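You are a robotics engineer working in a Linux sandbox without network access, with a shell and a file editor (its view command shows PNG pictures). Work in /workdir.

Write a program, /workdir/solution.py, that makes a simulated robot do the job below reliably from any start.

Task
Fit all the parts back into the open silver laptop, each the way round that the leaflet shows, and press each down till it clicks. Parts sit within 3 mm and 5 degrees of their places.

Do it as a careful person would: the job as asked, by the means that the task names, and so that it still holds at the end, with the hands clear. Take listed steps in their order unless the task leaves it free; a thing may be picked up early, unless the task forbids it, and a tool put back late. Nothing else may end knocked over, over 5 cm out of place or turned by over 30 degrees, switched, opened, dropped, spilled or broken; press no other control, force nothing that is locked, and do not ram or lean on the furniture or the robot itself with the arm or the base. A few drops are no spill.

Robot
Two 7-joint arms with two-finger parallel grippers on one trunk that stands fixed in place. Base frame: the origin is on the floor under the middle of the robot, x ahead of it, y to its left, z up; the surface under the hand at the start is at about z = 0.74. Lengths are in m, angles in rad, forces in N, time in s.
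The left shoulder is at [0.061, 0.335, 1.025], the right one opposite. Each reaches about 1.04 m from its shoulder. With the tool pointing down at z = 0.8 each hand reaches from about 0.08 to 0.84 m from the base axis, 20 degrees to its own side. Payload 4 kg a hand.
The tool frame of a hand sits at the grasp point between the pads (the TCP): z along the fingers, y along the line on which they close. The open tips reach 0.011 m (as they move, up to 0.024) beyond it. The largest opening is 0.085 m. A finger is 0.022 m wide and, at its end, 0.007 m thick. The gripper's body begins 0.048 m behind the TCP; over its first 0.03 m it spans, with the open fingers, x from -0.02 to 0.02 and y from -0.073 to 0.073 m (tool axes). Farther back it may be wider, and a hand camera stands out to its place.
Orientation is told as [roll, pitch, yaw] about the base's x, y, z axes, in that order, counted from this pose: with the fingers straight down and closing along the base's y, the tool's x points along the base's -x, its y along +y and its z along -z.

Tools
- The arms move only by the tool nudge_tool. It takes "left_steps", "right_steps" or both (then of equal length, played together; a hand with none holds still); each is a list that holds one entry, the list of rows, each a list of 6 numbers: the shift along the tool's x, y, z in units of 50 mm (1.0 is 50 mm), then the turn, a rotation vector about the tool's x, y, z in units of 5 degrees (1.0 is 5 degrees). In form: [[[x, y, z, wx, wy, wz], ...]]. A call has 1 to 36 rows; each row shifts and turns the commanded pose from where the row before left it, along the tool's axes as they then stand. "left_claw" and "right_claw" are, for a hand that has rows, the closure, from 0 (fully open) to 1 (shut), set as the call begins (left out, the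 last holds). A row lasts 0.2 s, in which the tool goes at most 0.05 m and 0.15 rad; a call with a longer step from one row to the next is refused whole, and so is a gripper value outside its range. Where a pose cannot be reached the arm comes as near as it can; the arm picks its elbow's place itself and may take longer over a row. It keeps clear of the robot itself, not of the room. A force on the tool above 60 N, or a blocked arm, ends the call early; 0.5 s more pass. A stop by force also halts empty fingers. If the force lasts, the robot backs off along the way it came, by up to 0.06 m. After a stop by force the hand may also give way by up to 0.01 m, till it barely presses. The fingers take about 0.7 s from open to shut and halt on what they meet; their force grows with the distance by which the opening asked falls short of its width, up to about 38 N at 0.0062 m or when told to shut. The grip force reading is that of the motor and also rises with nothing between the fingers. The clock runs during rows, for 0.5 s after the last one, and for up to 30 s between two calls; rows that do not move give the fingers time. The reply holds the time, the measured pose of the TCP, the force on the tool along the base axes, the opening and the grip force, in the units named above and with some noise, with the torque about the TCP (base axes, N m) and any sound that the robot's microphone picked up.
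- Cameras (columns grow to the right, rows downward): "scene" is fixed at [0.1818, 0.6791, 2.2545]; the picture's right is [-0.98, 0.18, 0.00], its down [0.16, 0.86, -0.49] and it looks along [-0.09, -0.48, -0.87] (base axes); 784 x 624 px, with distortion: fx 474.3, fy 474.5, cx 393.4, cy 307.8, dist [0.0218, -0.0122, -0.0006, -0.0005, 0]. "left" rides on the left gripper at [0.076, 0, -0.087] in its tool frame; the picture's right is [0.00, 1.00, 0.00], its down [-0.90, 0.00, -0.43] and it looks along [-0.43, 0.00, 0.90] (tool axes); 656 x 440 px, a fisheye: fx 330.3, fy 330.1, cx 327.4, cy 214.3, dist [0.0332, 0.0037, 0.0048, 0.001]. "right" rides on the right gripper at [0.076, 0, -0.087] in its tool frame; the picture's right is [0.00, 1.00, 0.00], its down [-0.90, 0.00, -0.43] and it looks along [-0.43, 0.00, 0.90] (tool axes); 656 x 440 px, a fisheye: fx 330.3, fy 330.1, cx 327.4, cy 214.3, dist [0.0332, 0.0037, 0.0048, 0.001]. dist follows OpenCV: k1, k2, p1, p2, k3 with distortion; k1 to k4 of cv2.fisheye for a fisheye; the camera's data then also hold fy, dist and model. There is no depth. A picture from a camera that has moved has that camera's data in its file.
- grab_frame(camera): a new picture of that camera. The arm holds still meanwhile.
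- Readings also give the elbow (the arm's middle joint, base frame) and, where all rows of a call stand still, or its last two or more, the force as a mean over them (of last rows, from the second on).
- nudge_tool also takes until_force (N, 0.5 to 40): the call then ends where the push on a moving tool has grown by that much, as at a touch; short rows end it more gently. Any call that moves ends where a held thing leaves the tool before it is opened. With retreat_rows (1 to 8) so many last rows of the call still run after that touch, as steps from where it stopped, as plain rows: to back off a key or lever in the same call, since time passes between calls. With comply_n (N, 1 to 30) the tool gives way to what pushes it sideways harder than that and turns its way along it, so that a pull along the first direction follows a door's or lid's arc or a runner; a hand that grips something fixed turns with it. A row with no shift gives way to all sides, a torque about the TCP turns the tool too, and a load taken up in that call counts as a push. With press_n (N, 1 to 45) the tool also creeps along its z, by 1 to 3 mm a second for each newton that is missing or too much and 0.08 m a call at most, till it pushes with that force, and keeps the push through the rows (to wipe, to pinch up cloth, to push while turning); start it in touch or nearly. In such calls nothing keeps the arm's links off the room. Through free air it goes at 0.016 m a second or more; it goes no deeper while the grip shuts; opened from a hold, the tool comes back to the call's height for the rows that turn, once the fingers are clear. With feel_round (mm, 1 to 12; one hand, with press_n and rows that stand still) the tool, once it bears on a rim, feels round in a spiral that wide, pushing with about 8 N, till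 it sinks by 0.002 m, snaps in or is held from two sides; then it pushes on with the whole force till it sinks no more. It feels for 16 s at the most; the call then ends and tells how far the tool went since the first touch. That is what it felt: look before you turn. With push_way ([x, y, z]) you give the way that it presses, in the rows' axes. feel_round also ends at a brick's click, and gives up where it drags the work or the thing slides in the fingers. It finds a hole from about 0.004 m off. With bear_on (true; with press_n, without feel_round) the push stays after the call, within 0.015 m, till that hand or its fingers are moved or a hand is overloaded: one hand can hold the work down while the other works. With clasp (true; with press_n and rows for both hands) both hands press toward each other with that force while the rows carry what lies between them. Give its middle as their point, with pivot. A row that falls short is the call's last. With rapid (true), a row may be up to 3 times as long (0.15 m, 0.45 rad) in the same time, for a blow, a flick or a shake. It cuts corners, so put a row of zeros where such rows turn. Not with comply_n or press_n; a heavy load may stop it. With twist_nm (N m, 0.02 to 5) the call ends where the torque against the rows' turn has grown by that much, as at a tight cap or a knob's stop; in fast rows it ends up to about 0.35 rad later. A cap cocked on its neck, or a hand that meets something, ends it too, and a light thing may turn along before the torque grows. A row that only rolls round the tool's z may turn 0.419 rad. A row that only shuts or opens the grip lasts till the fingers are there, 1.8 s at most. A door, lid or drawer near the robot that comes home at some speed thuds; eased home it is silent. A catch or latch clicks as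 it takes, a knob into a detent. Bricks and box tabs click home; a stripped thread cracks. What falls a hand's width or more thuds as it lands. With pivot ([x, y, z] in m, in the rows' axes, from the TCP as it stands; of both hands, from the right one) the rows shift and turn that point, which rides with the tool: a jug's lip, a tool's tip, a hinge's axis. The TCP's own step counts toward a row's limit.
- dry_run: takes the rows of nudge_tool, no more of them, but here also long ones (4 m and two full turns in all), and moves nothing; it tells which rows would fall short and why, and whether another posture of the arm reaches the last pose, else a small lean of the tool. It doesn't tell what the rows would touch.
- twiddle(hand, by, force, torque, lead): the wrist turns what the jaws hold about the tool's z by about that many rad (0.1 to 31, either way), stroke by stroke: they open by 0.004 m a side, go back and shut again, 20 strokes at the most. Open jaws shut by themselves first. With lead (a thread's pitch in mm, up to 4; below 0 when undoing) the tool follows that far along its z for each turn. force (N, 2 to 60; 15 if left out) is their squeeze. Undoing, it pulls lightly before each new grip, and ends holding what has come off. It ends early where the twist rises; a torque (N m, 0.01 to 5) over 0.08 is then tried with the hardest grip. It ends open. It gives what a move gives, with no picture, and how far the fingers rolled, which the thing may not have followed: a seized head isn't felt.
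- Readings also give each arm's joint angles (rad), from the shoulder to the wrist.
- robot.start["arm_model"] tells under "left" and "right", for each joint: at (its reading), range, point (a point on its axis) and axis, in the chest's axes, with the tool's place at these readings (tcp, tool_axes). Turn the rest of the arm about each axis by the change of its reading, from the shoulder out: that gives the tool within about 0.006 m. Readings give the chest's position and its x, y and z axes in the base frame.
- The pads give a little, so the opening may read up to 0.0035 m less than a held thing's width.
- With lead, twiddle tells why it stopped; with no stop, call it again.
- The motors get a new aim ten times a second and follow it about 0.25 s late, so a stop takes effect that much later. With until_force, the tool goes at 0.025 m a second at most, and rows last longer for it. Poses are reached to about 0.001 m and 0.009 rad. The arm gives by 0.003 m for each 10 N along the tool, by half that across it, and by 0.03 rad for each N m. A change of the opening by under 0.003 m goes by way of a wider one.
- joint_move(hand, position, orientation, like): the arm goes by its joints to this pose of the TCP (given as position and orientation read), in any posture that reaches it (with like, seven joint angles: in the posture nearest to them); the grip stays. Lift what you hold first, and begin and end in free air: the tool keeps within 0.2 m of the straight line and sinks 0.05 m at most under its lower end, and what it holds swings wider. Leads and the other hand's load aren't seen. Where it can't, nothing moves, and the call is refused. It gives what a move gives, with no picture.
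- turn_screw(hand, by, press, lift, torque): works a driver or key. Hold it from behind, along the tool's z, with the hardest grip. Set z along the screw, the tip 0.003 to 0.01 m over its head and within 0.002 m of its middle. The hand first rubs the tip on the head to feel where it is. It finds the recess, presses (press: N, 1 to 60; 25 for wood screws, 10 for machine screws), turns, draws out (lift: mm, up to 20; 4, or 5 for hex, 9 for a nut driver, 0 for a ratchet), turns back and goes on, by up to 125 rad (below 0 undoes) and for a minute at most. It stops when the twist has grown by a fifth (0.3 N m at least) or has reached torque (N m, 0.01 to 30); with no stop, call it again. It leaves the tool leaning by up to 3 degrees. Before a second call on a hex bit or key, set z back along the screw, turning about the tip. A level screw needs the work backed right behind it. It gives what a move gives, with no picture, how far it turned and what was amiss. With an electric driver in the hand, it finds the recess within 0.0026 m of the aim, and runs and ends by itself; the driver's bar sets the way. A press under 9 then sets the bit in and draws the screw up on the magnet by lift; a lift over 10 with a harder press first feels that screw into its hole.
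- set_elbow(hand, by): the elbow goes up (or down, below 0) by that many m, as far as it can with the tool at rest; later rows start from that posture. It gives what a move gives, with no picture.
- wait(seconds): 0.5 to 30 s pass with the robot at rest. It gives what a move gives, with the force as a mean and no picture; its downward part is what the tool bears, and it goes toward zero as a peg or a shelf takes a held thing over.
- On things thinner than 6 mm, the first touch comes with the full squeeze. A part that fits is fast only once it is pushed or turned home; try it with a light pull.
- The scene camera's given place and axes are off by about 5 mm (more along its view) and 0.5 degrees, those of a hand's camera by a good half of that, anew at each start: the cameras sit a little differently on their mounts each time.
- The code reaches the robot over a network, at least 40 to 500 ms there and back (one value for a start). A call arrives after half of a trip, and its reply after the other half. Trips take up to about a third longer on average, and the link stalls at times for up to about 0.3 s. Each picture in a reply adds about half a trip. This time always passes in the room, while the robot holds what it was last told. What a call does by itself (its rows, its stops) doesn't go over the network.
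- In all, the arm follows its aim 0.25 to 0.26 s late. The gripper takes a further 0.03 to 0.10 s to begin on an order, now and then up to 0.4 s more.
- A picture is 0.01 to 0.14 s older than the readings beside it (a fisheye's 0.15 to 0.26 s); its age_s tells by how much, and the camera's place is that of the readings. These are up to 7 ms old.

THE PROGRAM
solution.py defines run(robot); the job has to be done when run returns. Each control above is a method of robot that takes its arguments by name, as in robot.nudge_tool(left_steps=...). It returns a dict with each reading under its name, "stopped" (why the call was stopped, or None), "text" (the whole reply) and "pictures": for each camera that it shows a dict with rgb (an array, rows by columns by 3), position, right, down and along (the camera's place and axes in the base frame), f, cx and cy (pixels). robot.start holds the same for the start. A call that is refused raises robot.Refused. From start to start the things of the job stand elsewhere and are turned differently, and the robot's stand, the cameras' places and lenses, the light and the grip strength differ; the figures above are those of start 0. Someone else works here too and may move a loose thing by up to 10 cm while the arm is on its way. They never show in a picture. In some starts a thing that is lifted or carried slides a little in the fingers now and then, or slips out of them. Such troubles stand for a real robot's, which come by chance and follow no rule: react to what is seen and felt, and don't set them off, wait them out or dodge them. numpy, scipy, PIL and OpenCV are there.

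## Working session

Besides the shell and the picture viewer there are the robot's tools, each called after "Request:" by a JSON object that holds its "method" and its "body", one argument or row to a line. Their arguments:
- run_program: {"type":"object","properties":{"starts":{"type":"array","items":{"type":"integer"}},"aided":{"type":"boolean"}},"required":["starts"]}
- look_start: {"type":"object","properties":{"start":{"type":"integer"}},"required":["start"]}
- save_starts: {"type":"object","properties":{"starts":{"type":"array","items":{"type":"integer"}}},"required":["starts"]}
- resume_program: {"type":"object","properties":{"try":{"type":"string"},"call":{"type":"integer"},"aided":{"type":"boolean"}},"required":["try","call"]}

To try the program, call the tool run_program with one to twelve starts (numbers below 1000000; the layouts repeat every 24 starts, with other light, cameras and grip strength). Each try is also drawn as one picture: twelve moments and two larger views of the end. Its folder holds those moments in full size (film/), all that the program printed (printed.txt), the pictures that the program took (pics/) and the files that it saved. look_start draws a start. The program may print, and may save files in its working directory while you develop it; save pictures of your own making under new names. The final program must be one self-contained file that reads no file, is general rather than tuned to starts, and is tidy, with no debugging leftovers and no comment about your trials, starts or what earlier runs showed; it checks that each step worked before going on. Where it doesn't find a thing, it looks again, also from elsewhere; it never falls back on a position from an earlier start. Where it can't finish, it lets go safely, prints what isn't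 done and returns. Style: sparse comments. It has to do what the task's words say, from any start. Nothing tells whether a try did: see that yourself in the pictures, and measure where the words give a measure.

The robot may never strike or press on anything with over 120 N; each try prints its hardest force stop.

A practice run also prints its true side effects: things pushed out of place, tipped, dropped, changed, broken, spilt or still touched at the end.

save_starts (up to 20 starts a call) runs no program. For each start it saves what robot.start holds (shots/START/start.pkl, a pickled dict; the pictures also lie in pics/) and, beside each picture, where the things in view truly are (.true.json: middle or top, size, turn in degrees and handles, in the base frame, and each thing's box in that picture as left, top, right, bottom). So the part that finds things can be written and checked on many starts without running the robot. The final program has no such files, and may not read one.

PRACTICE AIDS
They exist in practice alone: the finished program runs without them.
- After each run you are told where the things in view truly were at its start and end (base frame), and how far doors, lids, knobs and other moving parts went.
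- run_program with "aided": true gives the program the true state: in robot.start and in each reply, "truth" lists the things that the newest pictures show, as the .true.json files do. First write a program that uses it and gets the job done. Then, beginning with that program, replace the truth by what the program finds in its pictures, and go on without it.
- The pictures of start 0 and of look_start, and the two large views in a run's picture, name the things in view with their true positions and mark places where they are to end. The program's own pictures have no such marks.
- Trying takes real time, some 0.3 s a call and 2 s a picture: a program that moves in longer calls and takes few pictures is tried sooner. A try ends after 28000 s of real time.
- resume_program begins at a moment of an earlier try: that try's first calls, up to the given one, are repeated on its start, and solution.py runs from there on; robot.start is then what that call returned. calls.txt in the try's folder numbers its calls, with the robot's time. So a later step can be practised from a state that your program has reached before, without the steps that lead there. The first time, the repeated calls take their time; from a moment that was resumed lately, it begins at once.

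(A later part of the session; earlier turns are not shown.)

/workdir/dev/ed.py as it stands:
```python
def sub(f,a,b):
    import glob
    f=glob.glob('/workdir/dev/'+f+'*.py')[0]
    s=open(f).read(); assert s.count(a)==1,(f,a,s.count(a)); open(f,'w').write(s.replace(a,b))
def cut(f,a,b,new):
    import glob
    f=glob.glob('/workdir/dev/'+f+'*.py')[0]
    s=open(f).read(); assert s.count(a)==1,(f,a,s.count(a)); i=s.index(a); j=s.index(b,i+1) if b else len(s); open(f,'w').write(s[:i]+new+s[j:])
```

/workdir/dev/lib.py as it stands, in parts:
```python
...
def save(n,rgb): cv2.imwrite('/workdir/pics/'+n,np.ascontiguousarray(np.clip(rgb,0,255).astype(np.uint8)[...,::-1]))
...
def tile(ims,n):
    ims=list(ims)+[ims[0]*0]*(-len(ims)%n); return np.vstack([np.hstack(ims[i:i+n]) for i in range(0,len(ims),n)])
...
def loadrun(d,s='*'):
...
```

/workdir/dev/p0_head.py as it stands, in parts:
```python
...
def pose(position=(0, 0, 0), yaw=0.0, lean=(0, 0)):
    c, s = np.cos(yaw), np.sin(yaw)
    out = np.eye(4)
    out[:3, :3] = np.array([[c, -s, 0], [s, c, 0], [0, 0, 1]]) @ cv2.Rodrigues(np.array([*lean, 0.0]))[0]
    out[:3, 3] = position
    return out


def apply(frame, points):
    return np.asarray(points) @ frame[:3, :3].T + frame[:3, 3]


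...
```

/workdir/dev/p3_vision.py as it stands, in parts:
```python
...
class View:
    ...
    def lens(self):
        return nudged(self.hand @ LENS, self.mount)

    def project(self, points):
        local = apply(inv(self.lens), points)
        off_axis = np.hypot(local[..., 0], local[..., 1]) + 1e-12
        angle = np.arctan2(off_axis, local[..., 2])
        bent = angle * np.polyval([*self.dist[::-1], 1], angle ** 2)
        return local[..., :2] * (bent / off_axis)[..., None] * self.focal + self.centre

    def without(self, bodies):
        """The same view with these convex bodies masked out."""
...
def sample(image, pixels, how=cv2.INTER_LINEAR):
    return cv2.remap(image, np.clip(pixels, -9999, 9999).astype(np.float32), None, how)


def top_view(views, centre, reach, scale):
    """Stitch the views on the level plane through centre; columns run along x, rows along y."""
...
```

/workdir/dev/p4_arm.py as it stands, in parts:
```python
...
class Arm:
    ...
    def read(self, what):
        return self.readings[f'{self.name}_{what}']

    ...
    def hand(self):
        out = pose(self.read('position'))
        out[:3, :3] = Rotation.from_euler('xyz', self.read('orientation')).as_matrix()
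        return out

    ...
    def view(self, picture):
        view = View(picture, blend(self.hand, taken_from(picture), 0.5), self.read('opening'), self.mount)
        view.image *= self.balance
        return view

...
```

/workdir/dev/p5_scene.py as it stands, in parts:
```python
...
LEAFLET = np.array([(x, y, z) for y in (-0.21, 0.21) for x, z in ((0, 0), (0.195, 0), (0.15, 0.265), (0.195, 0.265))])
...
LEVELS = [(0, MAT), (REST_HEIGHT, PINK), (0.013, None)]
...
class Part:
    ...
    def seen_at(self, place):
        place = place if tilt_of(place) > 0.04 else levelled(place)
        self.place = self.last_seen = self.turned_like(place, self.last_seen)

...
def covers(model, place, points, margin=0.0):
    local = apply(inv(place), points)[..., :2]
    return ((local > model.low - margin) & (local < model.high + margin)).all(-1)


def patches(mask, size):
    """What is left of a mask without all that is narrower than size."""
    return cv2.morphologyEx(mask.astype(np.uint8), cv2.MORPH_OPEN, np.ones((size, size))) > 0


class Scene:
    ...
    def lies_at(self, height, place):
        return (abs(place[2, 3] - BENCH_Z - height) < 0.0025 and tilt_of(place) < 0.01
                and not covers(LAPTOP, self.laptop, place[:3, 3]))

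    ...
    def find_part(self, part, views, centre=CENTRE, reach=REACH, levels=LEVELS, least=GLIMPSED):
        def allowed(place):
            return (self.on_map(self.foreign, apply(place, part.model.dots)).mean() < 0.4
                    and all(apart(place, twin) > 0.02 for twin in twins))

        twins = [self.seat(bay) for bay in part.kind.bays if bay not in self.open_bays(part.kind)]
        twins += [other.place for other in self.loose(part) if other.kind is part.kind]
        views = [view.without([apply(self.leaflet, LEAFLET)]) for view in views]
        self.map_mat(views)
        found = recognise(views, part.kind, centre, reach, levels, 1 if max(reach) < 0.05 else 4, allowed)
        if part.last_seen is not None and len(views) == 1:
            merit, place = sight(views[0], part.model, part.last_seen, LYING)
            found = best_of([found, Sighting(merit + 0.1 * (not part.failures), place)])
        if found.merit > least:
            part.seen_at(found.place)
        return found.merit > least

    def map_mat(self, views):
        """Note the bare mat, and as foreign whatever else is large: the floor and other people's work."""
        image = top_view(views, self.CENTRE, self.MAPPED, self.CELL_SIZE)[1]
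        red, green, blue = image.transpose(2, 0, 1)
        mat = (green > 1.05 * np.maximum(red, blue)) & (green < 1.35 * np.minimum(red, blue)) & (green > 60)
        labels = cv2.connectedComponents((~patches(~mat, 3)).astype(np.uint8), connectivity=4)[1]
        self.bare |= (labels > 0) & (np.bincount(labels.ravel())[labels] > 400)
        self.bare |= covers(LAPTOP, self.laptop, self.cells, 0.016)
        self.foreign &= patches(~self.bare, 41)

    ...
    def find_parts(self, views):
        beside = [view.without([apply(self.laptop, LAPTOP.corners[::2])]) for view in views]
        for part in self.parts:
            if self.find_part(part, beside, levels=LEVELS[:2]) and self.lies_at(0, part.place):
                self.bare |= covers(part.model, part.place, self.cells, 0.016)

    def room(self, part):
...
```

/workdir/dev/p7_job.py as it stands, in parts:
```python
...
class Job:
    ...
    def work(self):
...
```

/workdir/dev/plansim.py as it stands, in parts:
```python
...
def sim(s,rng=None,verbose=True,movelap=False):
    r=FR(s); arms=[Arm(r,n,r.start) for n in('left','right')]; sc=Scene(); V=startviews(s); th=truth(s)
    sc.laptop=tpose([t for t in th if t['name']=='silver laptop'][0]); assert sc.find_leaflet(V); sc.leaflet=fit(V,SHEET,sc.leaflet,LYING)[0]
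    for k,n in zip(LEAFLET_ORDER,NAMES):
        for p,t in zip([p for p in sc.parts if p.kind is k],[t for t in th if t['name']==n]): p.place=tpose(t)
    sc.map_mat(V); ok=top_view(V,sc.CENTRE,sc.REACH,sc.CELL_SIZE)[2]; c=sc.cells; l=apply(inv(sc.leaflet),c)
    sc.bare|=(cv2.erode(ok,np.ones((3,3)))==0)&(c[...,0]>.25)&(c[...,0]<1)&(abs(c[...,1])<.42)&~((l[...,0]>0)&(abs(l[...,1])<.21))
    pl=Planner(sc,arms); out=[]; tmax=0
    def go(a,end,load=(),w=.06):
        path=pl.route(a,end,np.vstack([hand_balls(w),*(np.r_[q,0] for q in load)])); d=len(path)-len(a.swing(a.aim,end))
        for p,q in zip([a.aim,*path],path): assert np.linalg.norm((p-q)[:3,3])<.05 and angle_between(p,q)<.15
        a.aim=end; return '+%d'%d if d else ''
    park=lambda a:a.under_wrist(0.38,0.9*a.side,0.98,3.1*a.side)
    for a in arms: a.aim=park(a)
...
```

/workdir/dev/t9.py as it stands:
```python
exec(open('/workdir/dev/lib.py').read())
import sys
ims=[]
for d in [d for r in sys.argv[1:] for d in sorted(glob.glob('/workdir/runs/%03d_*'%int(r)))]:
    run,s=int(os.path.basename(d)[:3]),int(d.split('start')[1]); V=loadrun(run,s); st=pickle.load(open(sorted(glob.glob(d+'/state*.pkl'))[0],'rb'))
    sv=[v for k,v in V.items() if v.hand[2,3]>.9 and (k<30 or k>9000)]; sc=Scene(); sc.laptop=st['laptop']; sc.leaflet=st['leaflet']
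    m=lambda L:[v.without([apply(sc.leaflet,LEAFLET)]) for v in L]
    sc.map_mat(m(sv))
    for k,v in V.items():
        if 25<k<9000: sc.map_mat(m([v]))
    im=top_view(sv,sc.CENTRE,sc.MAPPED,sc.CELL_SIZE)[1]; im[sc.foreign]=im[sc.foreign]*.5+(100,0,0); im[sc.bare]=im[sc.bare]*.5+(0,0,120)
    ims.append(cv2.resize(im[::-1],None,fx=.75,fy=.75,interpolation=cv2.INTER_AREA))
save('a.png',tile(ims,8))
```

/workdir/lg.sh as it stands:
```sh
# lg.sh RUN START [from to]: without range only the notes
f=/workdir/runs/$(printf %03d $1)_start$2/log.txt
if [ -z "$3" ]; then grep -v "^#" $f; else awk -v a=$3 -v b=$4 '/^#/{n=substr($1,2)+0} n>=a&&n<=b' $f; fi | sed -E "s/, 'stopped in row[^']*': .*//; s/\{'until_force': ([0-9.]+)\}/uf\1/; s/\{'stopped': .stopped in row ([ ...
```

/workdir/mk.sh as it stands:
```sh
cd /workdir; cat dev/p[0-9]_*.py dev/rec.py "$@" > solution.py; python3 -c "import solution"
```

View /workdir/pics/a.png

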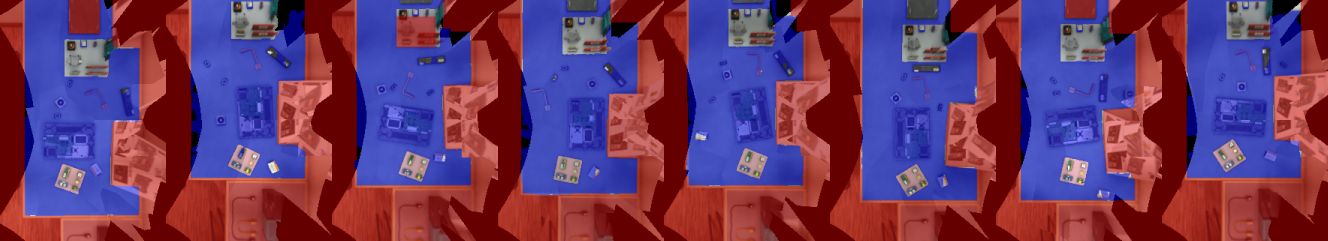

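```bash
cd /workdir/dev && python3 - <<'P'
from ed import *
sub('p5','''    def map_mat(self, views):
        """Note the bare mat, and as foreign whatever else is large: the floor and other people's work."""''','''    def past_leaflet(self, views):
        return [view.without([apply(self.leaflet, LEAFLET)]) for view in views]

    def map_mat(self, views, width):
        """Note the bare mat. All else that is wider than width stays foreign: the floor and other people's work."""''')
sub('p5','patches(~self.bare, 41)','patches(~self.bare, round(width / self.CELL_SIZE) | 1)')
sub('p5','''        views = [view.without([apply(self.leaflet, LEAFLET)]) for view in views]
        self.map_mat(views)
''','''        views = self.past_leaflet(views)
        if max(reach) > 0.05:
            self.map_mat(views, 0.08)
''')
sub('p5','''        beside = [''','''        self.map_mat(self.past_leaflet(views), 0.19)
        beside = [''')
sub('p5','(~patches(~mat, 3)).astype','(~patches(~patches(mat, 3), 3)).astype')
sub('t9','sc.map_mat(m(sv))','sc.map_mat(m(sv),.19)')
sub('t9','sc.map_mat(m([v]))','sc.map_mat(m([v]),.08)')
P
python3 t9.py 13 14 15 16
```

```text
(no output)
```

View /workdir/pics/a.png

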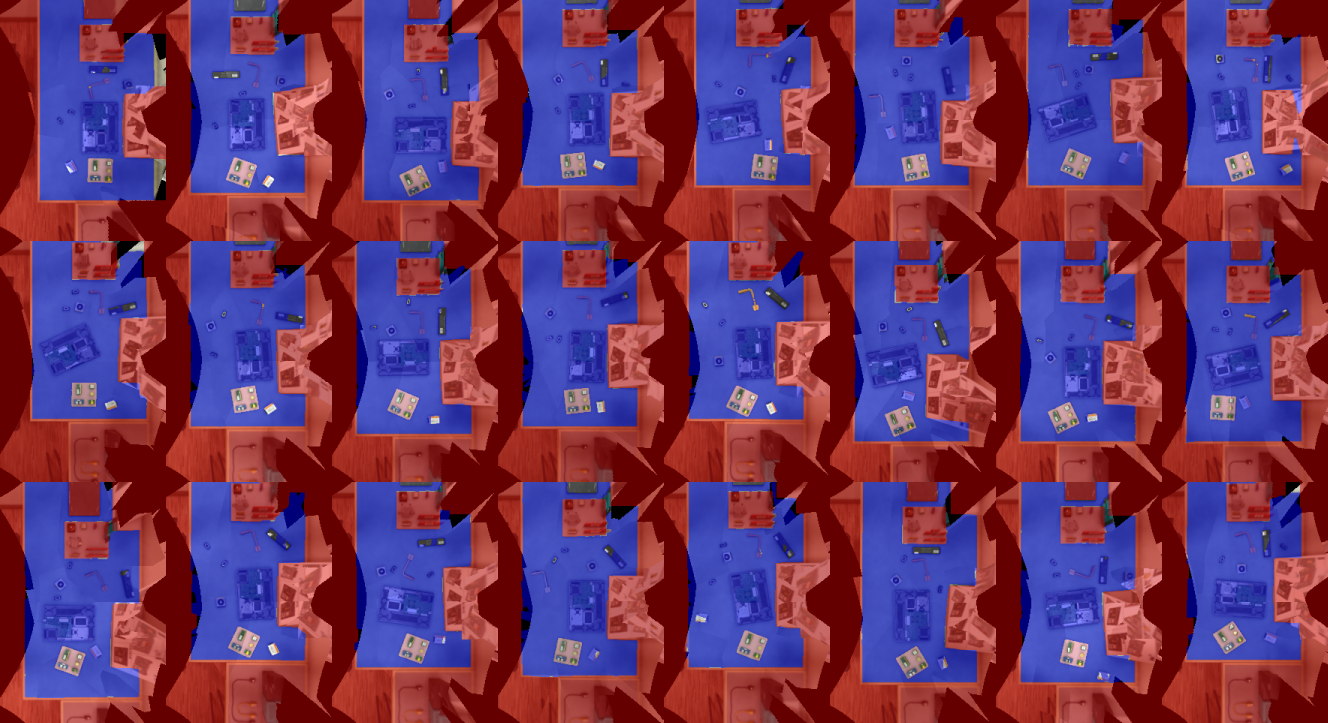

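```bash
cd /workdir/dev && python3 - <<'P'
from ed import *
sub('p5','''            if self.find_part(part, beside, levels=LEVELS[:2]) and self.lies_at(0, part.place):
                self.bare |= covers(part.model, part.place, self.cells, 0.016)
''','''            self.find_part(part, beside, levels=LEVELS[:2])
''')
sub('p5','''            part.seen_at(found.place)
''','''            part.seen_at(found.place)
            self.bare |= covers(part.model, part.place, self.cells, 0.016) & self.lies_at(0, part.place)
''')
sub('plansim','sc.map_mat(V); ok=top_view(V,sc.CENTRE,sc.REACH,sc.CELL_SIZE)[2]','sc.map_mat(V,.19); [sc.bare.__ior__(covers(p.model,p.place,sc.cells,.016)) for p in sc.parts if p.place[2,3]<.745]; ok=top_view(V,sc.CENTRE,sc.MAPPED,sc.CELL_SIZE)[2]')
P
cat > t10.py <<'P'
exec(open('/workdir/dev/lib.py').read())
ims={}
for d in [d for r in (11,13,14,15,16) for d in sorted(glob.glob('/workdir/runs/%03d_*'%r))]:
    run,s=int(os.path.basename(d)[:3]),int(d.split('start')[1]); S=sorted(glob.glob(d+'/state*.pkl'))
    if not S: continue
    V=loadrun(run,s); L=pickle.load(open(S[0],'rb'))['leaflet']
    u,y=np.meshgrid(np.linspace(.301,.004,160),np.linspace(.21,-.21,224),indexing='ij')
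    P=apply(L@pose(lean=(0,-np.pi/3)),np.stack([u,y,0*u+.002],-1)); im=np.zeros(P.shape); best=np.zeros(u.shape); n=(L@pose(lean=(0,-np.pi/3)))[:3,2]
    for v in V.values():
        px=v.project(P); o=v.lens[:3,3]-P; m=sample(v.free,px,0)*(o@n)/np.linalg.norm(o,axis=-1)**3*(1+9*(v.hand[2,3]>.95))
        im[m>best]=sample(v.image,px)[m>best]; best=np.maximum(best,m)
    im=np.ascontiguousarray(im.clip(0,255).astype(np.uint8)); cv2.putText(im,str(s%24),(190,15),0,.5,(255,0,0)); ims[s%24]=im
save('a.png',tile([ims[k] for k in sorted(ims)],6))
P
python3 t10.py; sh ../mk.sh
```

```text
(no output)
```

View /workdir/pics/a.png

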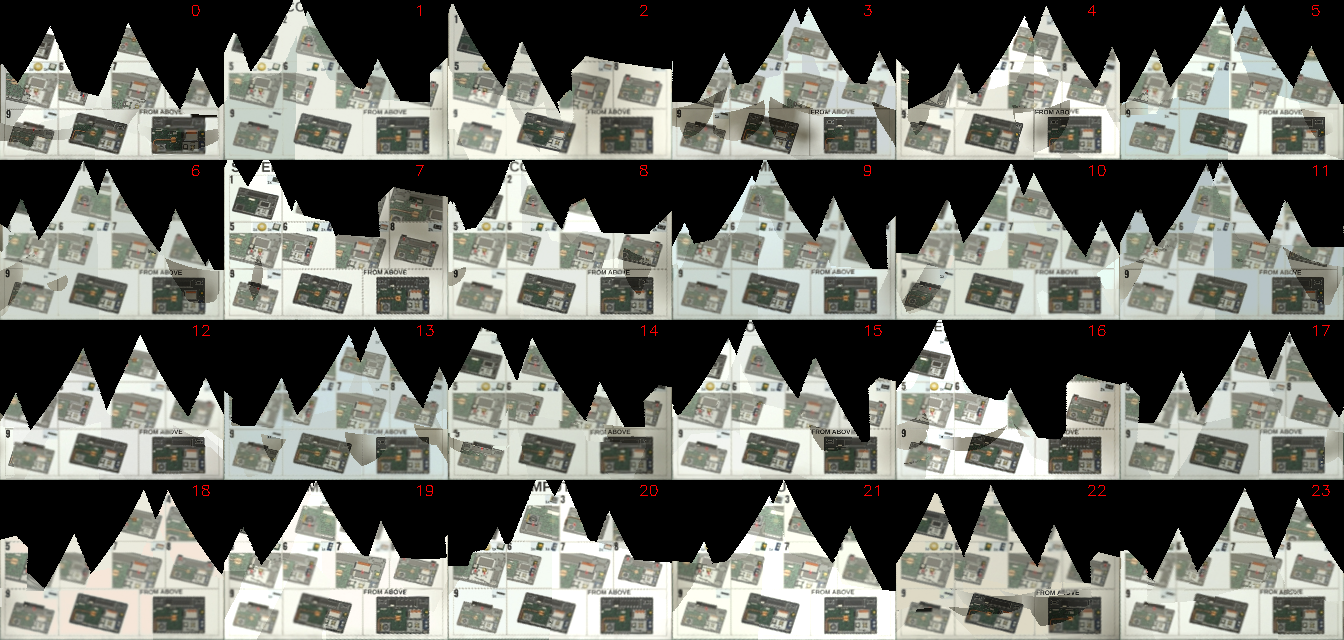

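Request:
{"method": "run_program", "body": {
  "starts": [1200,1205,1206,1212,1215,1217,1219,1220,1221,1222,1223,1203]
}}

```text
start 1200: the program ran to its end; ended at 507 s after 200 calls; force stops 0; side effects: none; picture: runs/017_start1200/film.png
truly, at the start (base frame, m): silver laptop middle [0.71, -0.048, 0.75], turned -90.0 degrees; blower fan middle [0.895, 0.237, 0.745], turned 98.0 degrees; copper heat pipe middle [0.712, 0.215, 0.744], turned 16.0 degrees; laptop ram board middle [0.679, -0.3, 0.756], turned -92.0 degrees; wifi module middle [0.765, -0.284, 0.756], turned -92.0 degrees; yellow clock cell middle [0.764, -0.332, 0.757], turned -92.0 degrees; slim disk middle [0.523, -0.308, 0.744], turned -62.0 degrees; blue port board middle [0.678, -0.38, 0.758], turned -92.0 degrees; charging board middle [0.762, -0.382, 0.76], turned -92.0 degrees; flat battery middle [0.731, 0.337, 0.745], turned -1.0 degrees; laptop speaker middle [0.521, 0.056, 0.745], turned 164.0 degrees; laptop speaker middle [0.447, -0.001, 0.745], turned -51.0 degrees; pink parts rest middle [0.716, -0.333, 0.747], turned -92.0 degrees
truly, at the end (base frame, m): silver laptop middle [0.71, -0.048, 0.75], turned -90.0 degrees; blower fan middle [0.633, 0.064, 0.756], turned -90.0 degrees; copper heat pipe middle [0.658, 0.041, 0.759], turned -90.0 degrees; laptop ram board middle [0.736, -0.01, 0.759], turned -90.0 degrees; wifi module middle [0.648, -0.094, 0.757], turned -91.0 degrees; slim disk middle [0.718, -0.128, 0.756], turned -90.0 degrees; blue port board middle [0.654, -0.195, 0.758], turned -90.0 degrees; charging board middle [0.73, -0.197, 0.76], turned -90.0 degrees; flat battery middle [0.789, -0.048, 0.756], turned -90.0 degrees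; laptop speaker middle [0.796, -0.18, 0.756], turned 90.0 degrees; laptop speaker middle [0.795, 0.084, 0.756], turned 91.0 degrees; cooler fan middle [0.623, 0.588, 0.753], turned -90.0 degrees; finned heat sink middle [0.643, 0.49, 0.763], turned -90.0 degrees
All parts have clicked home.

start 1205: the program ran to its end; ended at 513 s after 198 calls; force stops 0; side effects: none; picture: runs/017_start1205/film.png
truly, at the start (base frame, m): silver laptop middle [0.63, 0.04, 0.75], turned -86.0 degrees; blower fan middle [0.347, 0.236, 0.745], turned -71.0 degrees; copper heat pipe middle [0.648, 0.327, 0.744], turned -103.0 degrees; laptop ram board middle [0.531, -0.228, 0.756], turned -80.0 degrees; wifi module middle [0.612, -0.195, 0.756], turned -80.0 degrees; yellow clock cell middle [0.621, -0.242, 0.757], turned -80.0 degrees; slim disk middle [0.739, -0.314, 0.744], turned 34.0 degrees; blue port board middle [0.546, -0.306, 0.758], turned -80.0 degrees; charging board middle [0.629, -0.292, 0.76], turned -80.0 degrees; flat battery middle [0.866, 0.291, 0.745], turned 170.0 degrees; laptop speaker middle [0.367, 0.045, 0.745], turned -24.0 degrees; laptop speaker middle [0.433, 0.312, 0.745], turned 69.0 degrees; pink parts rest middle [0.574, -0.253, 0.747], turned -80.0 degrees
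truly, at the end (base frame, m): silver laptop middle [0.63, 0.039, 0.75], turned -86.0 degrees; blower fan middle [0.546, 0.146, 0.756], turned -86.0 degrees; copper heat pipe middle [0.572, 0.124, 0.759], turned -86.0 degrees; laptop ram board middle [0.653, 0.079, 0.759], turned -86.0 degrees; wifi module middle [0.571, -0.011, 0.757], turned -86.0 degrees; yellow clock cell middle [0.572, -0.057, 0.756], turned 133.0 degrees; slim disk middle [0.643, -0.04, 0.756], turned -86.0 degrees; blue port board middle [0.584, -0.111, 0.758], turned -86.0 degrees; charging board middle [0.66, -0.108, 0.76], turned -86.0 degrees; flat battery middle [0.709, 0.045, 0.756], turned -86.0 degrees; laptop speaker middle [0.725, -0.086, 0.756], turned 94.0 degrees; laptop speaker middle [0.706, 0.177, 0.756], turned -86.0 degrees; cooler fan middle [0.523, 0.688, 0.753], turned -90.0 degrees; finned heat sink middle [0.543, 0.59, 0.763], turned -90.0 degrees; power module middle [0.543, 0.512, 0.766], turned -90.0 degrees; processor middle [0.603, 0.7, 0.756], turned -90.0 degrees
port board: stopped in row 7 (right hand): the held thing left the tool; the commanded pose is now the measured one
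All parts have clicked home.

start 1206: the program ran to its end; ended at 465 s after 186 calls; force stops 0; side effects: none; picture: runs/017_start1206/film.png
truly, at the start (base frame, m): silver laptop middle [0.635, 0.007, 0.75], turned -88.0 degrees; blower fan middle [0.448, 0.272, 0.745], turned -56.0 degrees; copper heat pipe middle [0.613, 0.319, 0.744], turned -66.0 degrees; laptop ram board middle [0.509, -0.273, 0.756], turned -84.0 degrees; wifi module middle [0.592, -0.245, 0.756], turned -84.0 degrees; yellow clock cell middle [0.598, -0.293, 0.757], turned -84.0 degrees; slim disk middle [0.717, -0.297, 0.744], turned 154.0 degrees; blue port board middle [0.52, -0.352, 0.758], turned -84.0 degrees; charging board middle [0.603, -0.343, 0.76], turned -84.0 degrees; flat battery middle [0.753, 0.315, 0.745], turned -90.0 degrees; laptop speaker middle [0.444, 0.065, 0.745], turned -59.0 degrees; laptop speaker middle [0.894, 0.238, 0.745], turned 170.0 degrees; pink parts rest middle [0.55, -0.3, 0.747], turned -84.0 degrees; black video plug middle [0.625, -0.565, 0.745], turned -90.0 degrees
truly, at the end (base frame, m): silver laptop middle [0.635, 0.007, 0.75], turned -88.0 degrees; blower fan middle [0.555, 0.116, 0.756], turned -88.0 degrees; copper heat pipe middle [0.58, 0.094, 0.759], turned -88.0 degrees; laptop ram board middle [0.66, 0.046, 0.759], turned -88.0 degrees; wifi module middle [0.575, -0.041, 0.757], turned -88.0 degrees; yellow clock cell middle [0.575, -0.087, 0.756], turned 128.0 degrees; slim disk middle [0.646, -0.072, 0.756], turned -88.0 degrees; blue port board middle [0.585, -0.142, 0.758], turned -88.0 degrees; charging board middle [0.661, -0.141, 0.76], turned -88.0 degrees; flat battery middle [0.714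, 0.01, 0.756], turned -88.0 degrees; laptop speaker middle [0.726, -0.121, 0.756], turned 92.0 degrees; laptop speaker middle [0.716, 0.143, 0.756], turned 92.0 degrees; cooler fan middle [0.523, 0.688, 0.753], turned -90.0 degrees; power module middle [0.543, 0.512, 0.766], turned -90.0 degrees; card rack middle [0.623, 0.612, 0.747], turned -90.0 degrees; black video plug middle [0.625, -0.565, 0.745], turned -90.0 degrees
disk: it slipped out of the fingers
All parts have clicked home.

start 1212: the program ran to its end; ended at 454 s after 191 calls; force stops 0; side effects: none; picture: runs/017_start1212/film.png
truly, at the start (base frame, m): silver laptop middle [0.509, -0.011, 0.75], turned 10.0 degrees; blower fan middle [0.558, 0.191, 0.745], turned -116.0 degrees; copper heat pipe middle [0.688, 0.404, 0.744], turned -2.0 degrees; laptop ram board middle [0.684, -0.277, 0.756], turned -98.0 degrees; wifi module middle [0.772, -0.271, 0.756], turned -98.0 degrees; yellow clock cell middle [0.766, -0.318, 0.757], turned -98.0 degrees; slim disk middle [0.742, -0.165, 0.744], turned -87.0 degrees; blue port board middle [0.676, -0.357, 0.758], turned -98.0 degrees; charging board middle [0.759, -0.368, 0.76], turned -98.0 degrees; flat battery middle [0.868, 0.332, 0.745], turned -110.0 degrees; laptop speaker middle [0.781, 0.276, 0.745], turned 95.0 degrees; laptop speaker middle [0.409, 0.24, 0.745], turned -30.0 degrees; pink parts rest middle [0.718, -0.314, 0.747], turned -98.0 degrees; power module middle [0.593, 0.512, 0.766], turned -90.0 degrees
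truly, at the end (base frame, m): silver laptop middle [0.509, -0.011, 0.75], turned 10.0 degrees; blower fan middle [0.412, -0.104, 0.756], turned 10.0 degrees; copper heat pipe middle [0.431, -0.077, 0.759], turned 10.0 degrees; laptop ram board middle [0.468, 0.009, 0.759], turned 9.0 degrees; wifi module middle [0.565, -0.064, 0.757], turned 10.0 degrees; yellow clock cell middle [0.611, -0.058, 0.756], turned -154.0 degrees; slim disk middle [0.587, 0.011, 0.756], turned 9.0 degrees; blue port board middle [0.664, -0.041, 0.758], turned 9.0 degrees; charging board middle [0.653, 0.034, 0.76], turned 10.0 degrees; flat battery middle [0.496, 0.067, 0.756], turned 10.0 degrees; laptop speaker middle [0.625, 0.096, 0.756], turned 10.0 degrees; laptop speaker middle [0.365, 0.052, 0.756], turned 10.0 degrees; cooler fan middle [0.573, 0.688, 0.753], turned -90.0 degrees; finned heat sink middle [0.593, 0.59, 0.763], turned -90.0 degrees; power module middle [0.593, 0.512, 0.766], turned -90.0 degrees; processor middle [0.653, 0.7, 0.756], turned -90.0 degrees
charging board: it slipped out of the fingers
All parts have clicked home.

start 1215: the program ran to its end; ended at 481 s after 198 calls; force stops 0; side effects: none; picture: runs/017_start1215/film.png
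truly, at the start (base frame, m): silver laptop middle [0.636, 0.022, 0.75], turned -86.0 degrees; blower fan middle [0.557, 0.394, 0.745], turned -93.0 degrees; copper heat pipe middle [0.364, 0.097, 0.744], turned -84.0 degrees; laptop ram board middle [0.574, -0.288, 0.756], turned -79.0 degrees; wifi module middle [0.655, -0.254, 0.756], turned -79.0 degrees; yellow clock cell middle [0.664, -0.301, 0.757], turned -79.0 degrees; slim disk middle [0.454, -0.084, 0.744], turned -69.0 degrees; blue port board middle [0.591, -0.366, 0.758], turned -79.0 degrees; charging board middle [0.673, -0.35, 0.76], turned -79.0 degrees; flat battery middle [0.83, 0.266, 0.745], turned 101.0 degrees; laptop speaker middle [0.586, 0.286, 0.745], turned 77.0 degrees; laptop speaker middle [0.482, 0.316, 0.745], turned 109.0 degrees; power module middle [0.543, 0.512, 0.766], turned -90.0 degrees; pink parts rest middle [0.617, -0.312, 0.747], turned -79.0 degrees; red ram stick middle [0.685, 0.508, 0.763], turned -90.0 degrees; finned heat sink middle [0.543, 0.59, 0.763], turned -90.0 degrees
truly, at the end (base frame, m): silver laptop middle [0.636, 0.022, 0.75], turned -86.0 degrees; blower fan middle [0.553, 0.129, 0.756], turned -86.0 degrees; copper heat pipe middle [0.579, 0.107, 0.759], turned -86.0 degrees; laptop ram board middle [0.66, 0.061, 0.759], turned -86.0 degrees; wifi module middle [0.577, -0.028, 0.757], turned -86.0 degrees; yellow clock cell middle [0.578, -0.074, 0.756], turned 135.0 degrees; slim disk middle [0.649, -0.057, 0.756], turned -86.0 degrees; blue port board middle [0.59, -0.128, 0.758], turned -86.0 degrees; charging board middle [0.666, -0.126, 0.76], turned -86.0 degrees; flat battery middle [0.715, 0.027, 0.756], turned -86.0 degrees;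 laptop speaker middle [0.731, -0.104, 0.756], turned -86.0 degrees; laptop speaker middle [0.714, 0.159, 0.756], turned -86.0 degrees; finned heat sink middle [0.543, 0.59, 0.763], turned -90.0 degrees; power module middle [0.543, 0.512, 0.766], turned -90.0 degrees; card rack middle [0.623, 0.612, 0.747], turned -90.0 degrees; black video plug middle [0.625, -0.565, 0.745], turned -90.0 degrees
All parts have clicked home.

start 1217: the program ran to its end; ended at 447 s after 184 calls; force stops 0; side effects: none; picture: runs/017_start1217/film.png
truly, at the start (base frame, m): silver laptop middle [0.521, 0.017, 0.75], turned -162.0 degrees; blower fan middle [0.664, 0.338, 0.745], turned 174.0 degrees; copper heat pipe middle [0.461, 0.297, 0.744], turned -79.0 degrees; laptop ram board middle [0.558, -0.246, 0.756], turned -113.0 degrees; wifi module middle [0.644, -0.263, 0.756], turned -113.0 degrees; yellow clock cell middle [0.625, -0.307, 0.757], turned -113.0 degrees; slim disk middle [0.894, -0.248, 0.744], turned -113.0 degrees; blue port board middle [0.528, -0.32, 0.758], turned -113.0 degrees; charging board middle [0.606, -0.353, 0.76], turned -113.0 degrees; flat battery middle [0.766, 0.423, 0.745], turned -177.0 degrees; laptop speaker middle [0.581, 0.312, 0.745], turned -58.0 degrees; laptop speaker middle [0.596, 0.23, 0.745], turned -122.0 degrees; pink parts rest middle [0.58, -0.29, 0.747], turned -113.0 degrees; power module middle [0.593, 0.512, 0.766], turned -90.0 degrees; red ram stick middle [0.735, 0.508, 0.763], turned -90.0 degrees
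truly, at the end (base frame, m): silver laptop middle [0.521, 0.017, 0.75], turned -162.0 degrees; blower fan middle [0.605, 0.123, 0.756], turned -162.0 degrees; copper heat pipe middle [0.59, 0.094, 0.759], turned -162.0 degrees; laptop ram board middle [0.565, 0.004, 0.759], turned -162.0 degrees; wifi module middle [0.458, 0.063, 0.757], turned -163.0 degrees; yellow clock cell middle [0.414, 0.051, 0.756], turned 26.0 degrees; slim disk middle [0.447, -0.014, 0.756], turned -162.0 degrees; blue port board middle [0.364, 0.026, 0.758], turned -162.0 degrees; charging board middle [0.385, -0.047, 0.76], turned -162.0 degrees; flat battery middle [0.545, -0.058, 0.756], turned -163.0 degrees; laptop speaker middle [0.42, -0.104, 0.756], turned 18.0 degrees; laptop speaker middle [0.673, -0.025, 0.756], turned 18.0 degrees; cooler fan middle [0.573, 0.688, 0.753], turned -90.0 degrees; finned heat sink middle [0.593, 0.59, 0.763], turned -90.0 degrees; power module middle [0.593, 0.512, 0.766], turned -90.0 degrees; processor middle [0.653, 0.7, 0.756], turned -90.0 degrees
All parts have clicked home.

start 1219: the program ran to its end; ended at 512 s after 205 calls; force stops 0; side effects: none; picture: runs/017_start1219/film.png
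truly, at the start (base frame, m): silver laptop middle [0.552, -0.069, 0.75], turned 177.0 degrees; blower fan middle [0.46, 0.14, 0.745], turned 105.0 degrees; copper heat pipe middle [0.588, 0.187, 0.744], turned 177.0 degrees; laptop ram board middle [0.481, -0.294, 0.756], turned -103.0 degrees; wifi module middle [0.569, -0.296, 0.756], turned -103.0 degrees; yellow clock cell middle [0.558, -0.343, 0.757], turned -103.0 degrees; slim disk middle [0.717, -0.34, 0.744], turned 29.0 degrees; blue port board middle [0.465, -0.372, 0.758], turned -103.0 degrees; charging board middle [0.546, -0.391, 0.76], turned -103.0 degrees; flat battery middle [0.81, 0.328, 0.745], turned -88.0 degrees; laptop speaker middle [0.667, 0.408, 0.745], turned 7.0 degrees; laptop speaker middle [0.484, 0.332, 0.745], turned -179.0 degrees; pink parts rest middle [0.511, -0.334, 0.747], turned -103.0 degrees; power module middle [0.543, 0.462, 0.766], turned -90.0 degrees; red ram stick middle [0.685, 0.458, 0.763], turned -90.0 degrees; leaflet middle [0.858, -0.038, 0.873], turned -94.0 degrees
truly, at the end (base frame, m): silver laptop middle [0.552, -0.069, 0.75], turned 177.0 degrees; blower fan middle [0.667, 0.002, 0.756], turned 177.0 degrees; copper heat pipe middle [0.642, -0.021, 0.759], turned 178.0 degrees; laptop ram board middle [0.588, -0.097, 0.759], turned 178.0 degrees; wifi module middle [0.509, -0.005, 0.757], turned 178.0 degrees; yellow clock cell middle [0.463, -0.001, 0.756], turned 12.0 degrees; slim disk middle [0.471, -0.074, 0.756], turned 177.0 degrees; blue port board middle [0.407, -0.007, 0.758], turned 177.0 degrees; charging board middle [0.402, -0.082, 0.76], turned 178.0 degrees; flat battery middle [0.548, -0.148, 0.756], turned 177.0 degrees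; laptop speaker middle [0.416, -0.149, 0.756], turned 177.0 degrees; cooler fan middle [0.523, 0.638, 0.753], turned -90.0 degrees; finned heat sink middle [0.543, 0.54, 0.763], turned -90.0 degrees; processor middle [0.603, 0.65, 0.756], turned -90.0 degrees; black video plug middle [0.625, -0.615, 0.745], turned -90.0 degrees; card rack middle [0.623, 0.562, 0.747], turned -90.0 degrees
heat pipe: stopped in row 2 (right hand): the held thing left the tool; the commanded pose is now the measured one
All parts have clicked home.

start 1220: the program ran to its end; ended at 403 s after 181 calls; force stops 0; side effects: none; picture: runs/017_start1220/film.png
truly, at the start (base frame, m): silver laptop middle [0.503, 0.036, 0.75], turned -83.0 degrees; blower fan middle [0.435, 0.408, 0.745], turned -175.0 degrees; copper heat pipe middle [0.64, 0.334, 0.744], turned -96.0 degrees; laptop ram board middle [0.52, -0.288, 0.756], turned -72.0 degrees; wifi module middle [0.596, -0.244, 0.756], turned -72.0 degrees; yellow clock cell middle [0.611, -0.289, 0.757], turned -72.0 degrees; slim disk middle [0.869, -0.328, 0.744], turned 28.0 degrees; blue port board middle [0.548, -0.363, 0.758], turned -72.0 degrees; charging board middle [0.627, -0.337, 0.76], turned -72.0 degrees; flat battery middle [0.748, 0.339, 0.745], turned -94.0 degrees; laptop speaker middle [0.894, 0.28, 0.745], turned 130.0 degrees; laptop speaker middle [0.439, 0.291, 0.745], turned -39.0 degrees; pink parts rest middle [0.567, -0.307, 0.747], turned -72.0 degrees; leaflet middle [0.814, -0.012, 0.873], turned -90.0 degrees; power module middle [0.543, 0.512, 0.766], turned -90.0 degrees
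truly, at the end (base frame, m): silver laptop middle [0.503, 0.036, 0.75], turned -83.0 degrees; blower fan middle [0.413, 0.137, 0.756], turned -83.0 degrees; copper heat pipe middle [0.44, 0.117, 0.759], turned -83.0 degrees; laptop ram board middle [0.524, 0.077, 0.759], turned -83.0 degrees; wifi module middle [0.447, -0.018, 0.757], turned -83.0 degrees; yellow clock cell middle [0.451, -0.063, 0.756], turned -154.0 degrees; slim disk middle [0.52, -0.043, 0.756], turned -83.0 degrees; blue port board middle [0.465, -0.117, 0.758], turned -83.0 degrees; charging board middle [0.541, -0.109, 0.76], turned -83.0 degrees; flat battery middle [0.581, 0.046, 0.756], turned -83.0 degrees; laptop speaker middle [0.604, -0.084, 0.756], turned 97.0 degrees; laptop speaker middle [0.571, 0.178, 0.756], turned 97.0 degrees; cooler fan middle [0.523, 0.688, 0.753], turned -90.0 degrees; finned heat sink middle [0.543, 0.59, 0.763], turned -90.0 degrees; power module middle [0.543, 0.512, 0.766], turned -90.0 degrees; processor middle [0.603, 0.7, 0.756], turned -90.0 degrees
All parts have clicked home.

start 1221: the program ran to its end; ended at 376 s after 166 calls; force stops 0; side effects: none; picture: runs/017_start1221/film.png
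truly, at the start (base frame, m): silver laptop middle [0.585, -0.028, 0.75], turned -89.0 degrees; blower fan middle [0.812, 0.262, 0.745], turned -8.0 degrees; copper heat pipe middle [0.627, 0.303, 0.744], turned -103.0 degrees; laptop ram board middle [0.527, -0.303, 0.756], turned -110.0 degrees; wifi module middle [0.614, -0.316, 0.756], turned -110.0 degrees; yellow clock cell middle [0.598, -0.361, 0.757], turned -110.0 degrees; slim disk middle [0.726, -0.406, 0.744], turned 55.0 degrees; blue port board middle [0.502, -0.379, 0.758], turned -110.0 degrees; charging board middle [0.581, -0.408, 0.76], turned -110.0 degrees; flat battery middle [0.447, 0.304, 0.745], turned 1.0 degrees; laptop speaker middle [0.376, -0.036, 0.745], turned 122.0 degrees; laptop speaker middle [0.558, 0.18, 0.745], turned -160.0 degrees; pink parts rest middle [0.552, -0.346, 0.747], turned -110.0 degrees; power module middle [0.543, 0.462, 0.766], turned -90.0 degrees; leaflet middle [0.874, -0.017, 0.873], turned -85.0 degrees; red ram stick middle [0.685, 0.458, 0.763], turned -90.0 degrees
truly, at the end (base frame, m): silver laptop middle [0.586, -0.028, 0.75], turned -89.0 degrees; blower fan middle [0.507, 0.083, 0.756], turned -89.0 degrees; copper heat pipe middle [0.532, 0.059, 0.759], turned -89.0 degrees; laptop ram board middle [0.611, 0.011, 0.759], turned -89.0 degrees; wifi module middle [0.525, -0.075, 0.757], turned -88.0 degrees; yellow clock cell middle [0.523, -0.121, 0.756], turned 100.0 degrees; slim disk middle [0.595, -0.108, 0.756], turned -89.0 degrees; blue port board middle [0.533, -0.176, 0.758], turned -89.0 degrees; charging board middle [0.609, -0.176, 0.76], turned -90.0 degrees; flat battery middle [0.665, -0.026, 0.756], turned -89.0 degrees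; laptop speaker middle [0.669, 0.106, 0.756], turned -89.0 degrees; laptop speaker middle [0.674, -0.158, 0.756], turned 91.0 degrees; cooler fan middle [0.523, 0.638, 0.753], turned -90.0 degrees; finned heat sink middle [0.543, 0.54, 0.763], turned -90.0 degrees; power module middle [0.543, 0.462, 0.766], turned -90.0 degrees; processor middle [0.603, 0.65, 0.756], turned -90.0 degrees
All parts have clicked home.

start 1222: the program ran to its end; ended at 454 s after 181 calls; force stops 0; side effects: none; picture: runs/017_start1222/film.png
truly, at the start (base frame, m): silver laptop middle [0.636, -0.1, 0.75], turned 0.0 degrees; blower fan middle [0.43, 0.172, 0.745], turned -62.0 degrees; copper heat pipe middle [0.628, 0.206, 0.744], turned -85.0 degrees; laptop ram board middle [0.555, -0.389, 0.756], turned -64.0 degrees; wifi module middle [0.625, -0.336, 0.756], turned -64.0 degrees; yellow clock cell middle [0.646, -0.379, 0.757], turned -64.0 degrees; slim disk middle [0.781, -0.306, 0.744], turned -80.0 degrees; blue port board middle [0.592, -0.461, 0.758], turned -64.0 degrees; charging board middle [0.668, -0.425, 0.76], turned -64.0 degrees; flat battery middle [0.792, 0.257, 0.745], turned -87.0 degrees; laptop speaker middle [0.579, 0.096, 0.745], turned 10.0 degrees; laptop speaker middle [0.621, 0.325, 0.745], turned 80.0 degrees; pink parts rest middle [0.604, -0.402, 0.747], turned -64.0 degrees; power module middle [0.593, 0.412, 0.766], turned -90.0 degrees; red ram stick middle [0.735, 0.408, 0.763], turned -90.0 degrees
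truly, at the end (base frame, m): silver laptop middle [0.636, -0.1, 0.75], turned 0.0 degrees; blower fan middle [0.525, -0.176, 0.756], turned 0.0 degrees; copper heat pipe middle [0.548, -0.152, 0.759], turned 0.0 degrees; laptop ram board middle [0.598, -0.074, 0.759], turned 0.0 degrees; wifi module middle [0.683, -0.162, 0.757], turned 0.0 degrees; yellow clock cell middle [0.729, -0.163, 0.756], turned -126.0 degrees; slim disk middle [0.716, -0.091, 0.756], turned 0.0 degrees; blue port board middle [0.784, -0.155, 0.758], turned 0.0 degrees; charging board middle [0.785, -0.079, 0.76], turned 0.0 degrees; flat battery middle [0.636, -0.021, 0.756], turned 0.0 degrees; laptop speaker middle [0.504, -0.014, 0.756], turned 0.0 degrees; laptop speaker middle [0.768, -0.013, 0.756], turned -180.0 degrees; cooler fan middle [0.573, 0.588, 0.753], turned -90.0 degrees; finned heat sink middle [0.593, 0.49, 0.763], turned -90.0 degrees; processor middle [0.653, 0.6, 0.756], turned -90.0 degrees; power module middle [0.593, 0.412, 0.766], turned -90.0 degrees
All parts have clicked home.

start 1223: the program ran to its end; ended at 425 s after 184 calls; force stops 0; side effects: none; picture: runs/017_start1223/film.png
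truly, at the start (base frame, m): silver laptop middle [0.512, 0.079, 0.75], turned 25.0 degrees; blower fan middle [0.576, 0.359, 0.745], turned 76.0 degrees; copper heat pipe middle [0.689, 0.392, 0.744], turned -90.0 degrees; laptop ram board middle [0.57, -0.189, 0.756], turned -91.0 degrees; wifi module middle [0.656, -0.172, 0.756], turned -91.0 degrees; yellow clock cell middle [0.656, -0.22, 0.757], turned -91.0 degrees; slim disk middle [0.785, -0.29, 0.744], turned -161.0 degrees; blue port board middle [0.571, -0.269, 0.758], turned -91.0 degrees; charging board middle [0.655, -0.27, 0.76], turned -91.0 degrees; flat battery middle [0.861, 0.353, 0.745], turned 15.0 degrees; laptop speaker middle [0.548, 0.461, 0.745], turned 8.0 degrees; laptop speaker middle [0.488, 0.349, 0.745], turned -178.0 degrees; pink parts rest middle [0.608, -0.221, 0.747], turned -91.0 degrees; black video plug middle [0.675, -0.515, 0.745], turned -90.0 degrees; power module middle [0.593, 0.562, 0.766], turned -90.0 degrees
truly, at the end (base frame, m): silver laptop middle [0.512, 0.079, 0.75], turned 25.0 degrees; blower fan middle [0.442, -0.037, 0.756], turned 25.0 degrees; copper heat pipe middle [0.454, -0.006, 0.759], turned 25.0 degrees; laptop ram board middle [0.467, 0.086, 0.759], turned 25.0 degrees; wifi module middle [0.58, 0.042, 0.757], turned 24.0 degrees; yellow clock cell middle [0.623, 0.059, 0.756], turned -125.0 degrees; slim disk middle [0.582, 0.119, 0.756], turned 24.0 degrees; blue port board middle [0.669, 0.089, 0.758], turned 24.0 degrees; charging board middle [0.639, 0.159, 0.76], turned 25.0 degrees; flat battery middle [0.479, 0.15, 0.756], turned 25.0 degrees; laptop speaker middle [0.357, 0.102, 0.757], turned 24.0 degrees; laptop speaker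 middle [0.596, 0.212, 0.756], turned -155.0 degrees; finned heat sink middle [0.593, 0.64, 0.763], turned -90.0 degrees; power module middle [0.593, 0.562, 0.766], turned -90.0 degrees; cooler fan middle [0.573, 0.738, 0.753], turned -90.0 degrees; processor middle [0.653, 0.75, 0.756], turned -90.0 degrees
All parts have clicked home.

start 1203: the program ran to its end; ended at 1220 s after 437 calls; force stops 0; side effects: refit memory on the floor; picture: runs/017_start1203/film.png
truly, at the start (base frame, m): silver laptop middle [0.64, 0.031, 0.75], turned -91.0 degrees; blower fan middle [0.395, 0.318, 0.745], turned -42.0 degrees; copper heat pipe middle [0.625, 0.356, 0.744], turned -92.0 degrees; laptop ram board middle [0.536, -0.237, 0.756], turned -83.0 degrees; wifi module middle [0.62, -0.209, 0.756], turned -83.0 degrees; yellow clock cell middle [0.625, -0.257, 0.757], turned -83.0 degrees; slim disk middle [0.731, -0.301, 0.744], turned -82.0 degrees; blue port board middle [0.548, -0.316, 0.758], turned -83.0 degrees; charging board middle [0.631, -0.306, 0.76], turned -83.0 degrees; flat battery middle [0.823, 0.413, 0.745], turned 19.0 degrees; laptop speaker middle [0.455, 0.148, 0.745], turned -105.0 degrees; laptop speaker middle [0.39, 0.154, 0.745], turned -159.0 degrees; pink parts rest middle [0.578, -0.264, 0.747], turned -83.0 degrees; power module middle [0.543, 0.512, 0.766], turned -90.0 degrees; red ram stick middle [0.685, 0.508, 0.763], turned -90.0 degrees; leaflet middle [0.878, 0.037, 0.873], turned -89.0 degrees
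truly, at the end (base frame, m): silver laptop middle [0.64, 0.031, 0.75], turned -91.0 degrees; blower fan middle [0.567, 0.145, 0.756], turned -91.0 degrees; copper heat pipe middle [0.591, 0.121, 0.759], turned -92.0 degrees; laptop ram board middle [0.308, -0.584, 0.002], turned -135.0 degrees; yellow clock cell middle [0.627, -0.257, 0.757], turned -84.0 degrees; slim disk middle [0.731, -0.301, 0.744], turned -82.0 degrees; blue port board middle [0.549, -0.316, 0.758], turned -84.0 degrees; charging board middle [0.632, -0.306, 0.76], turned -84.0 degrees; flat battery middle [0.823, 0.413, 0.745], turned 19.0 degrees; laptop speaker middle [0.455, 0.148, 0.745], turned -105.0 degrees; laptop speaker middle [0.39, 0.154, 0.745], turned -159.0 degrees; cooler fan middle [0.523, 0.688, 0.753], turned -90.0 degrees; finned heat sink middle [0.543, 0.59, 0.763], turned -90.0 degrees; power module middle [0.543, 0.512, 0.766], turned -90.0 degrees; processor middle [0.603, 0.7, 0.756], turned -90.0 degrees; card rack middle [0.623, 0.612, 0.747], turned -90.0 degrees
ram board: stopped in row 2 (right hand): the held thing left the tool; the commanded pose is now the measured one
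ram board: it was not found
ram board: it was not found
ram board: it was not found
ram board: it was not found
ram board: it was not found
ram board: it was not found
ram board: it was not found
ram board: it was not found
ram board: it was not found
ram board: it was not found
ram board: it was not found
ram board: it was not found
ram board: it was not found
Stopping: the ram board could not be fitted
Not fitted: ram board, clock cell, wifi module, charging board, port board, disk, speaker, speaker, battery
```

```bash
cd /workdir && n=$(grep -m1 "install heat" runs/017_start1203/log.txt | sed -E 's/.*call ([0-9]+).*/\1/'); W=220 sh lg.sh 17 1203 $((n+1)) $((n+22)) | grep -v creep | head -50
```

```text
#51 l n=20 d=[-652.5,-50.1,-163.7]  p=[294.6,627.5,981.4] o=[0.0,0.0,3.098] F=[-0.38,-0.15,0.29] w=0.0127 g=0.0 
#52 r n=16 d=[467.8,-89.3,180.8] {'claw': 0.506} p=[537.2,-240.4,817.8] o=[0.0,0.073,-1.463] F=[0.29,0.53,-0.49] w=0.0418 g=0.2 
#53 grab right
  see ram board r=0.02 0.95 (536.2 -237 754 -83.5) 
#54 r n=12 d=[-2.5,0.0,37.9] uf5 p=[537.2,-239.1,777.9] o=[-0.002,0.073,-1.464] F=[0.3,-0.4,-0.5] w=0.0418 g=0.0 
#55 r n=1 d=[1.0,-0.5,1.2] uf5 p=[536.2,-238.4,776.9] o=[0.0,0.073,-1.464] F=[0.0,0.7,-0.7] w=0.0418 g=0.0 
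#56 r n=2 d=[0.0,0.0,0.0] {'claw': 0.718} p=[536.6,-238.2,776.7] o=[0.003,0.07,-1.459] F=[-0.62,0.05,2.85] w=0.03 g=18.2 STOP2: the held thing left the tool
  !! grasp stopped in row 2 (right hand): the held thing left the tool
#57 r n=4 d=[2.8,0.1,-39.4]  p=[536.9,-238.0,816.8] o=[0.005,0.07,-1.459] F=[0.8,0.6,1.0] w=0.03 g=20.2 
  == ram board insert left cost 1.9 w=30 frame (-1.4 0 22.9 0 8 180) to (666.7 67.6 756.8 -91.7)
#58 r n=16 d=[-473.8,32.8,-182.2]  p=[295.5,-628.3,979.1] o=[-0.002,-0.007,-3.098] F=[-0.62,-0.43,0.36] w=0.03 g=20.4 
#59 l n=33 d=[896.3,499.9,228.1] {'claw': 0.506} p=[536.0,-235.0,818.4] o=[0.0,0.14,1.681] F=[-0.48,-0.18,0.19] w=0.0421 g=0.1 
#60 grab left
  see ram board r=0.02 0.00 False 
  see ram board r=0.13 0.12 (554.8 -143.8 740 -77.7) 
#61 l n=5 d=[-24.6,1.6,-67.4] {'claw': 0.0} p=[527.8,-200.7,878.6] o=[-0.002,0.208,1.745] F=[-0.25,0.06,0.45] w=0.0851 g=0.1 
#62 grab left
  see ram board r=0.28 0.38 (526.8 -34.3 752.7 -0.1 0.2 17.1) 
#63 l n=31 d=[-852.0,-468.2,-197.0]  p=[294.9,627.8,979.3] o=[0.003,0.002,3.098] F=[-0.65,0.15,0.17] w=0.0851 g=0.1 
#64 r n=14 d=[231.6,-384.0,126.5] {'claw': 0.0} p=[520.0,-237.5,853.9] o=[0.0,0.001,-3.14] F=[0.05,0.86,-0.18] w=0.0852 g=0.0 {'heard': 'thud'}
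#65 grab right
  see ram board r=0.28 0.31 (432.2 -409.2 752.4 -0.6 0.5 -176.4) 
#66 l n=22 d=[360.9,-261.5,-60.3] {'claw': 0.176} p=[620.0,278.5,1039.9] o=[0.0,0.004,0.314] F=[0.12,-0.44,0.29] w=0.0703 g=0.1 
#67 grab left
#68 l n=8 d=[222.4,92.6,0.1] {'claw': 0.176} p=[378.5,299.8,1041.1] o=[0.002,0.0,0.305] F=[-0.94,-0.39,-0.39] w=0.0703 g=0.0 
#69 grab left
#70 l n=22 d=[-305.6,45.0,60.4]  p=[295.7,628.0,978.5] o=[0.005,0.004,3.098] F=[-0.17,0.25,-0.07] w=0.0703 g=0.0 
#71 r n=23 d=[-14.1,70.7,-186.6] {'claw': 0.176} p=[620.4,-280.3,1040.1] o=[0.005,0.0,-0.312] F=[0.1,-0.22,0.43] w=0.0704 g=0.1 
#72 grab right
```

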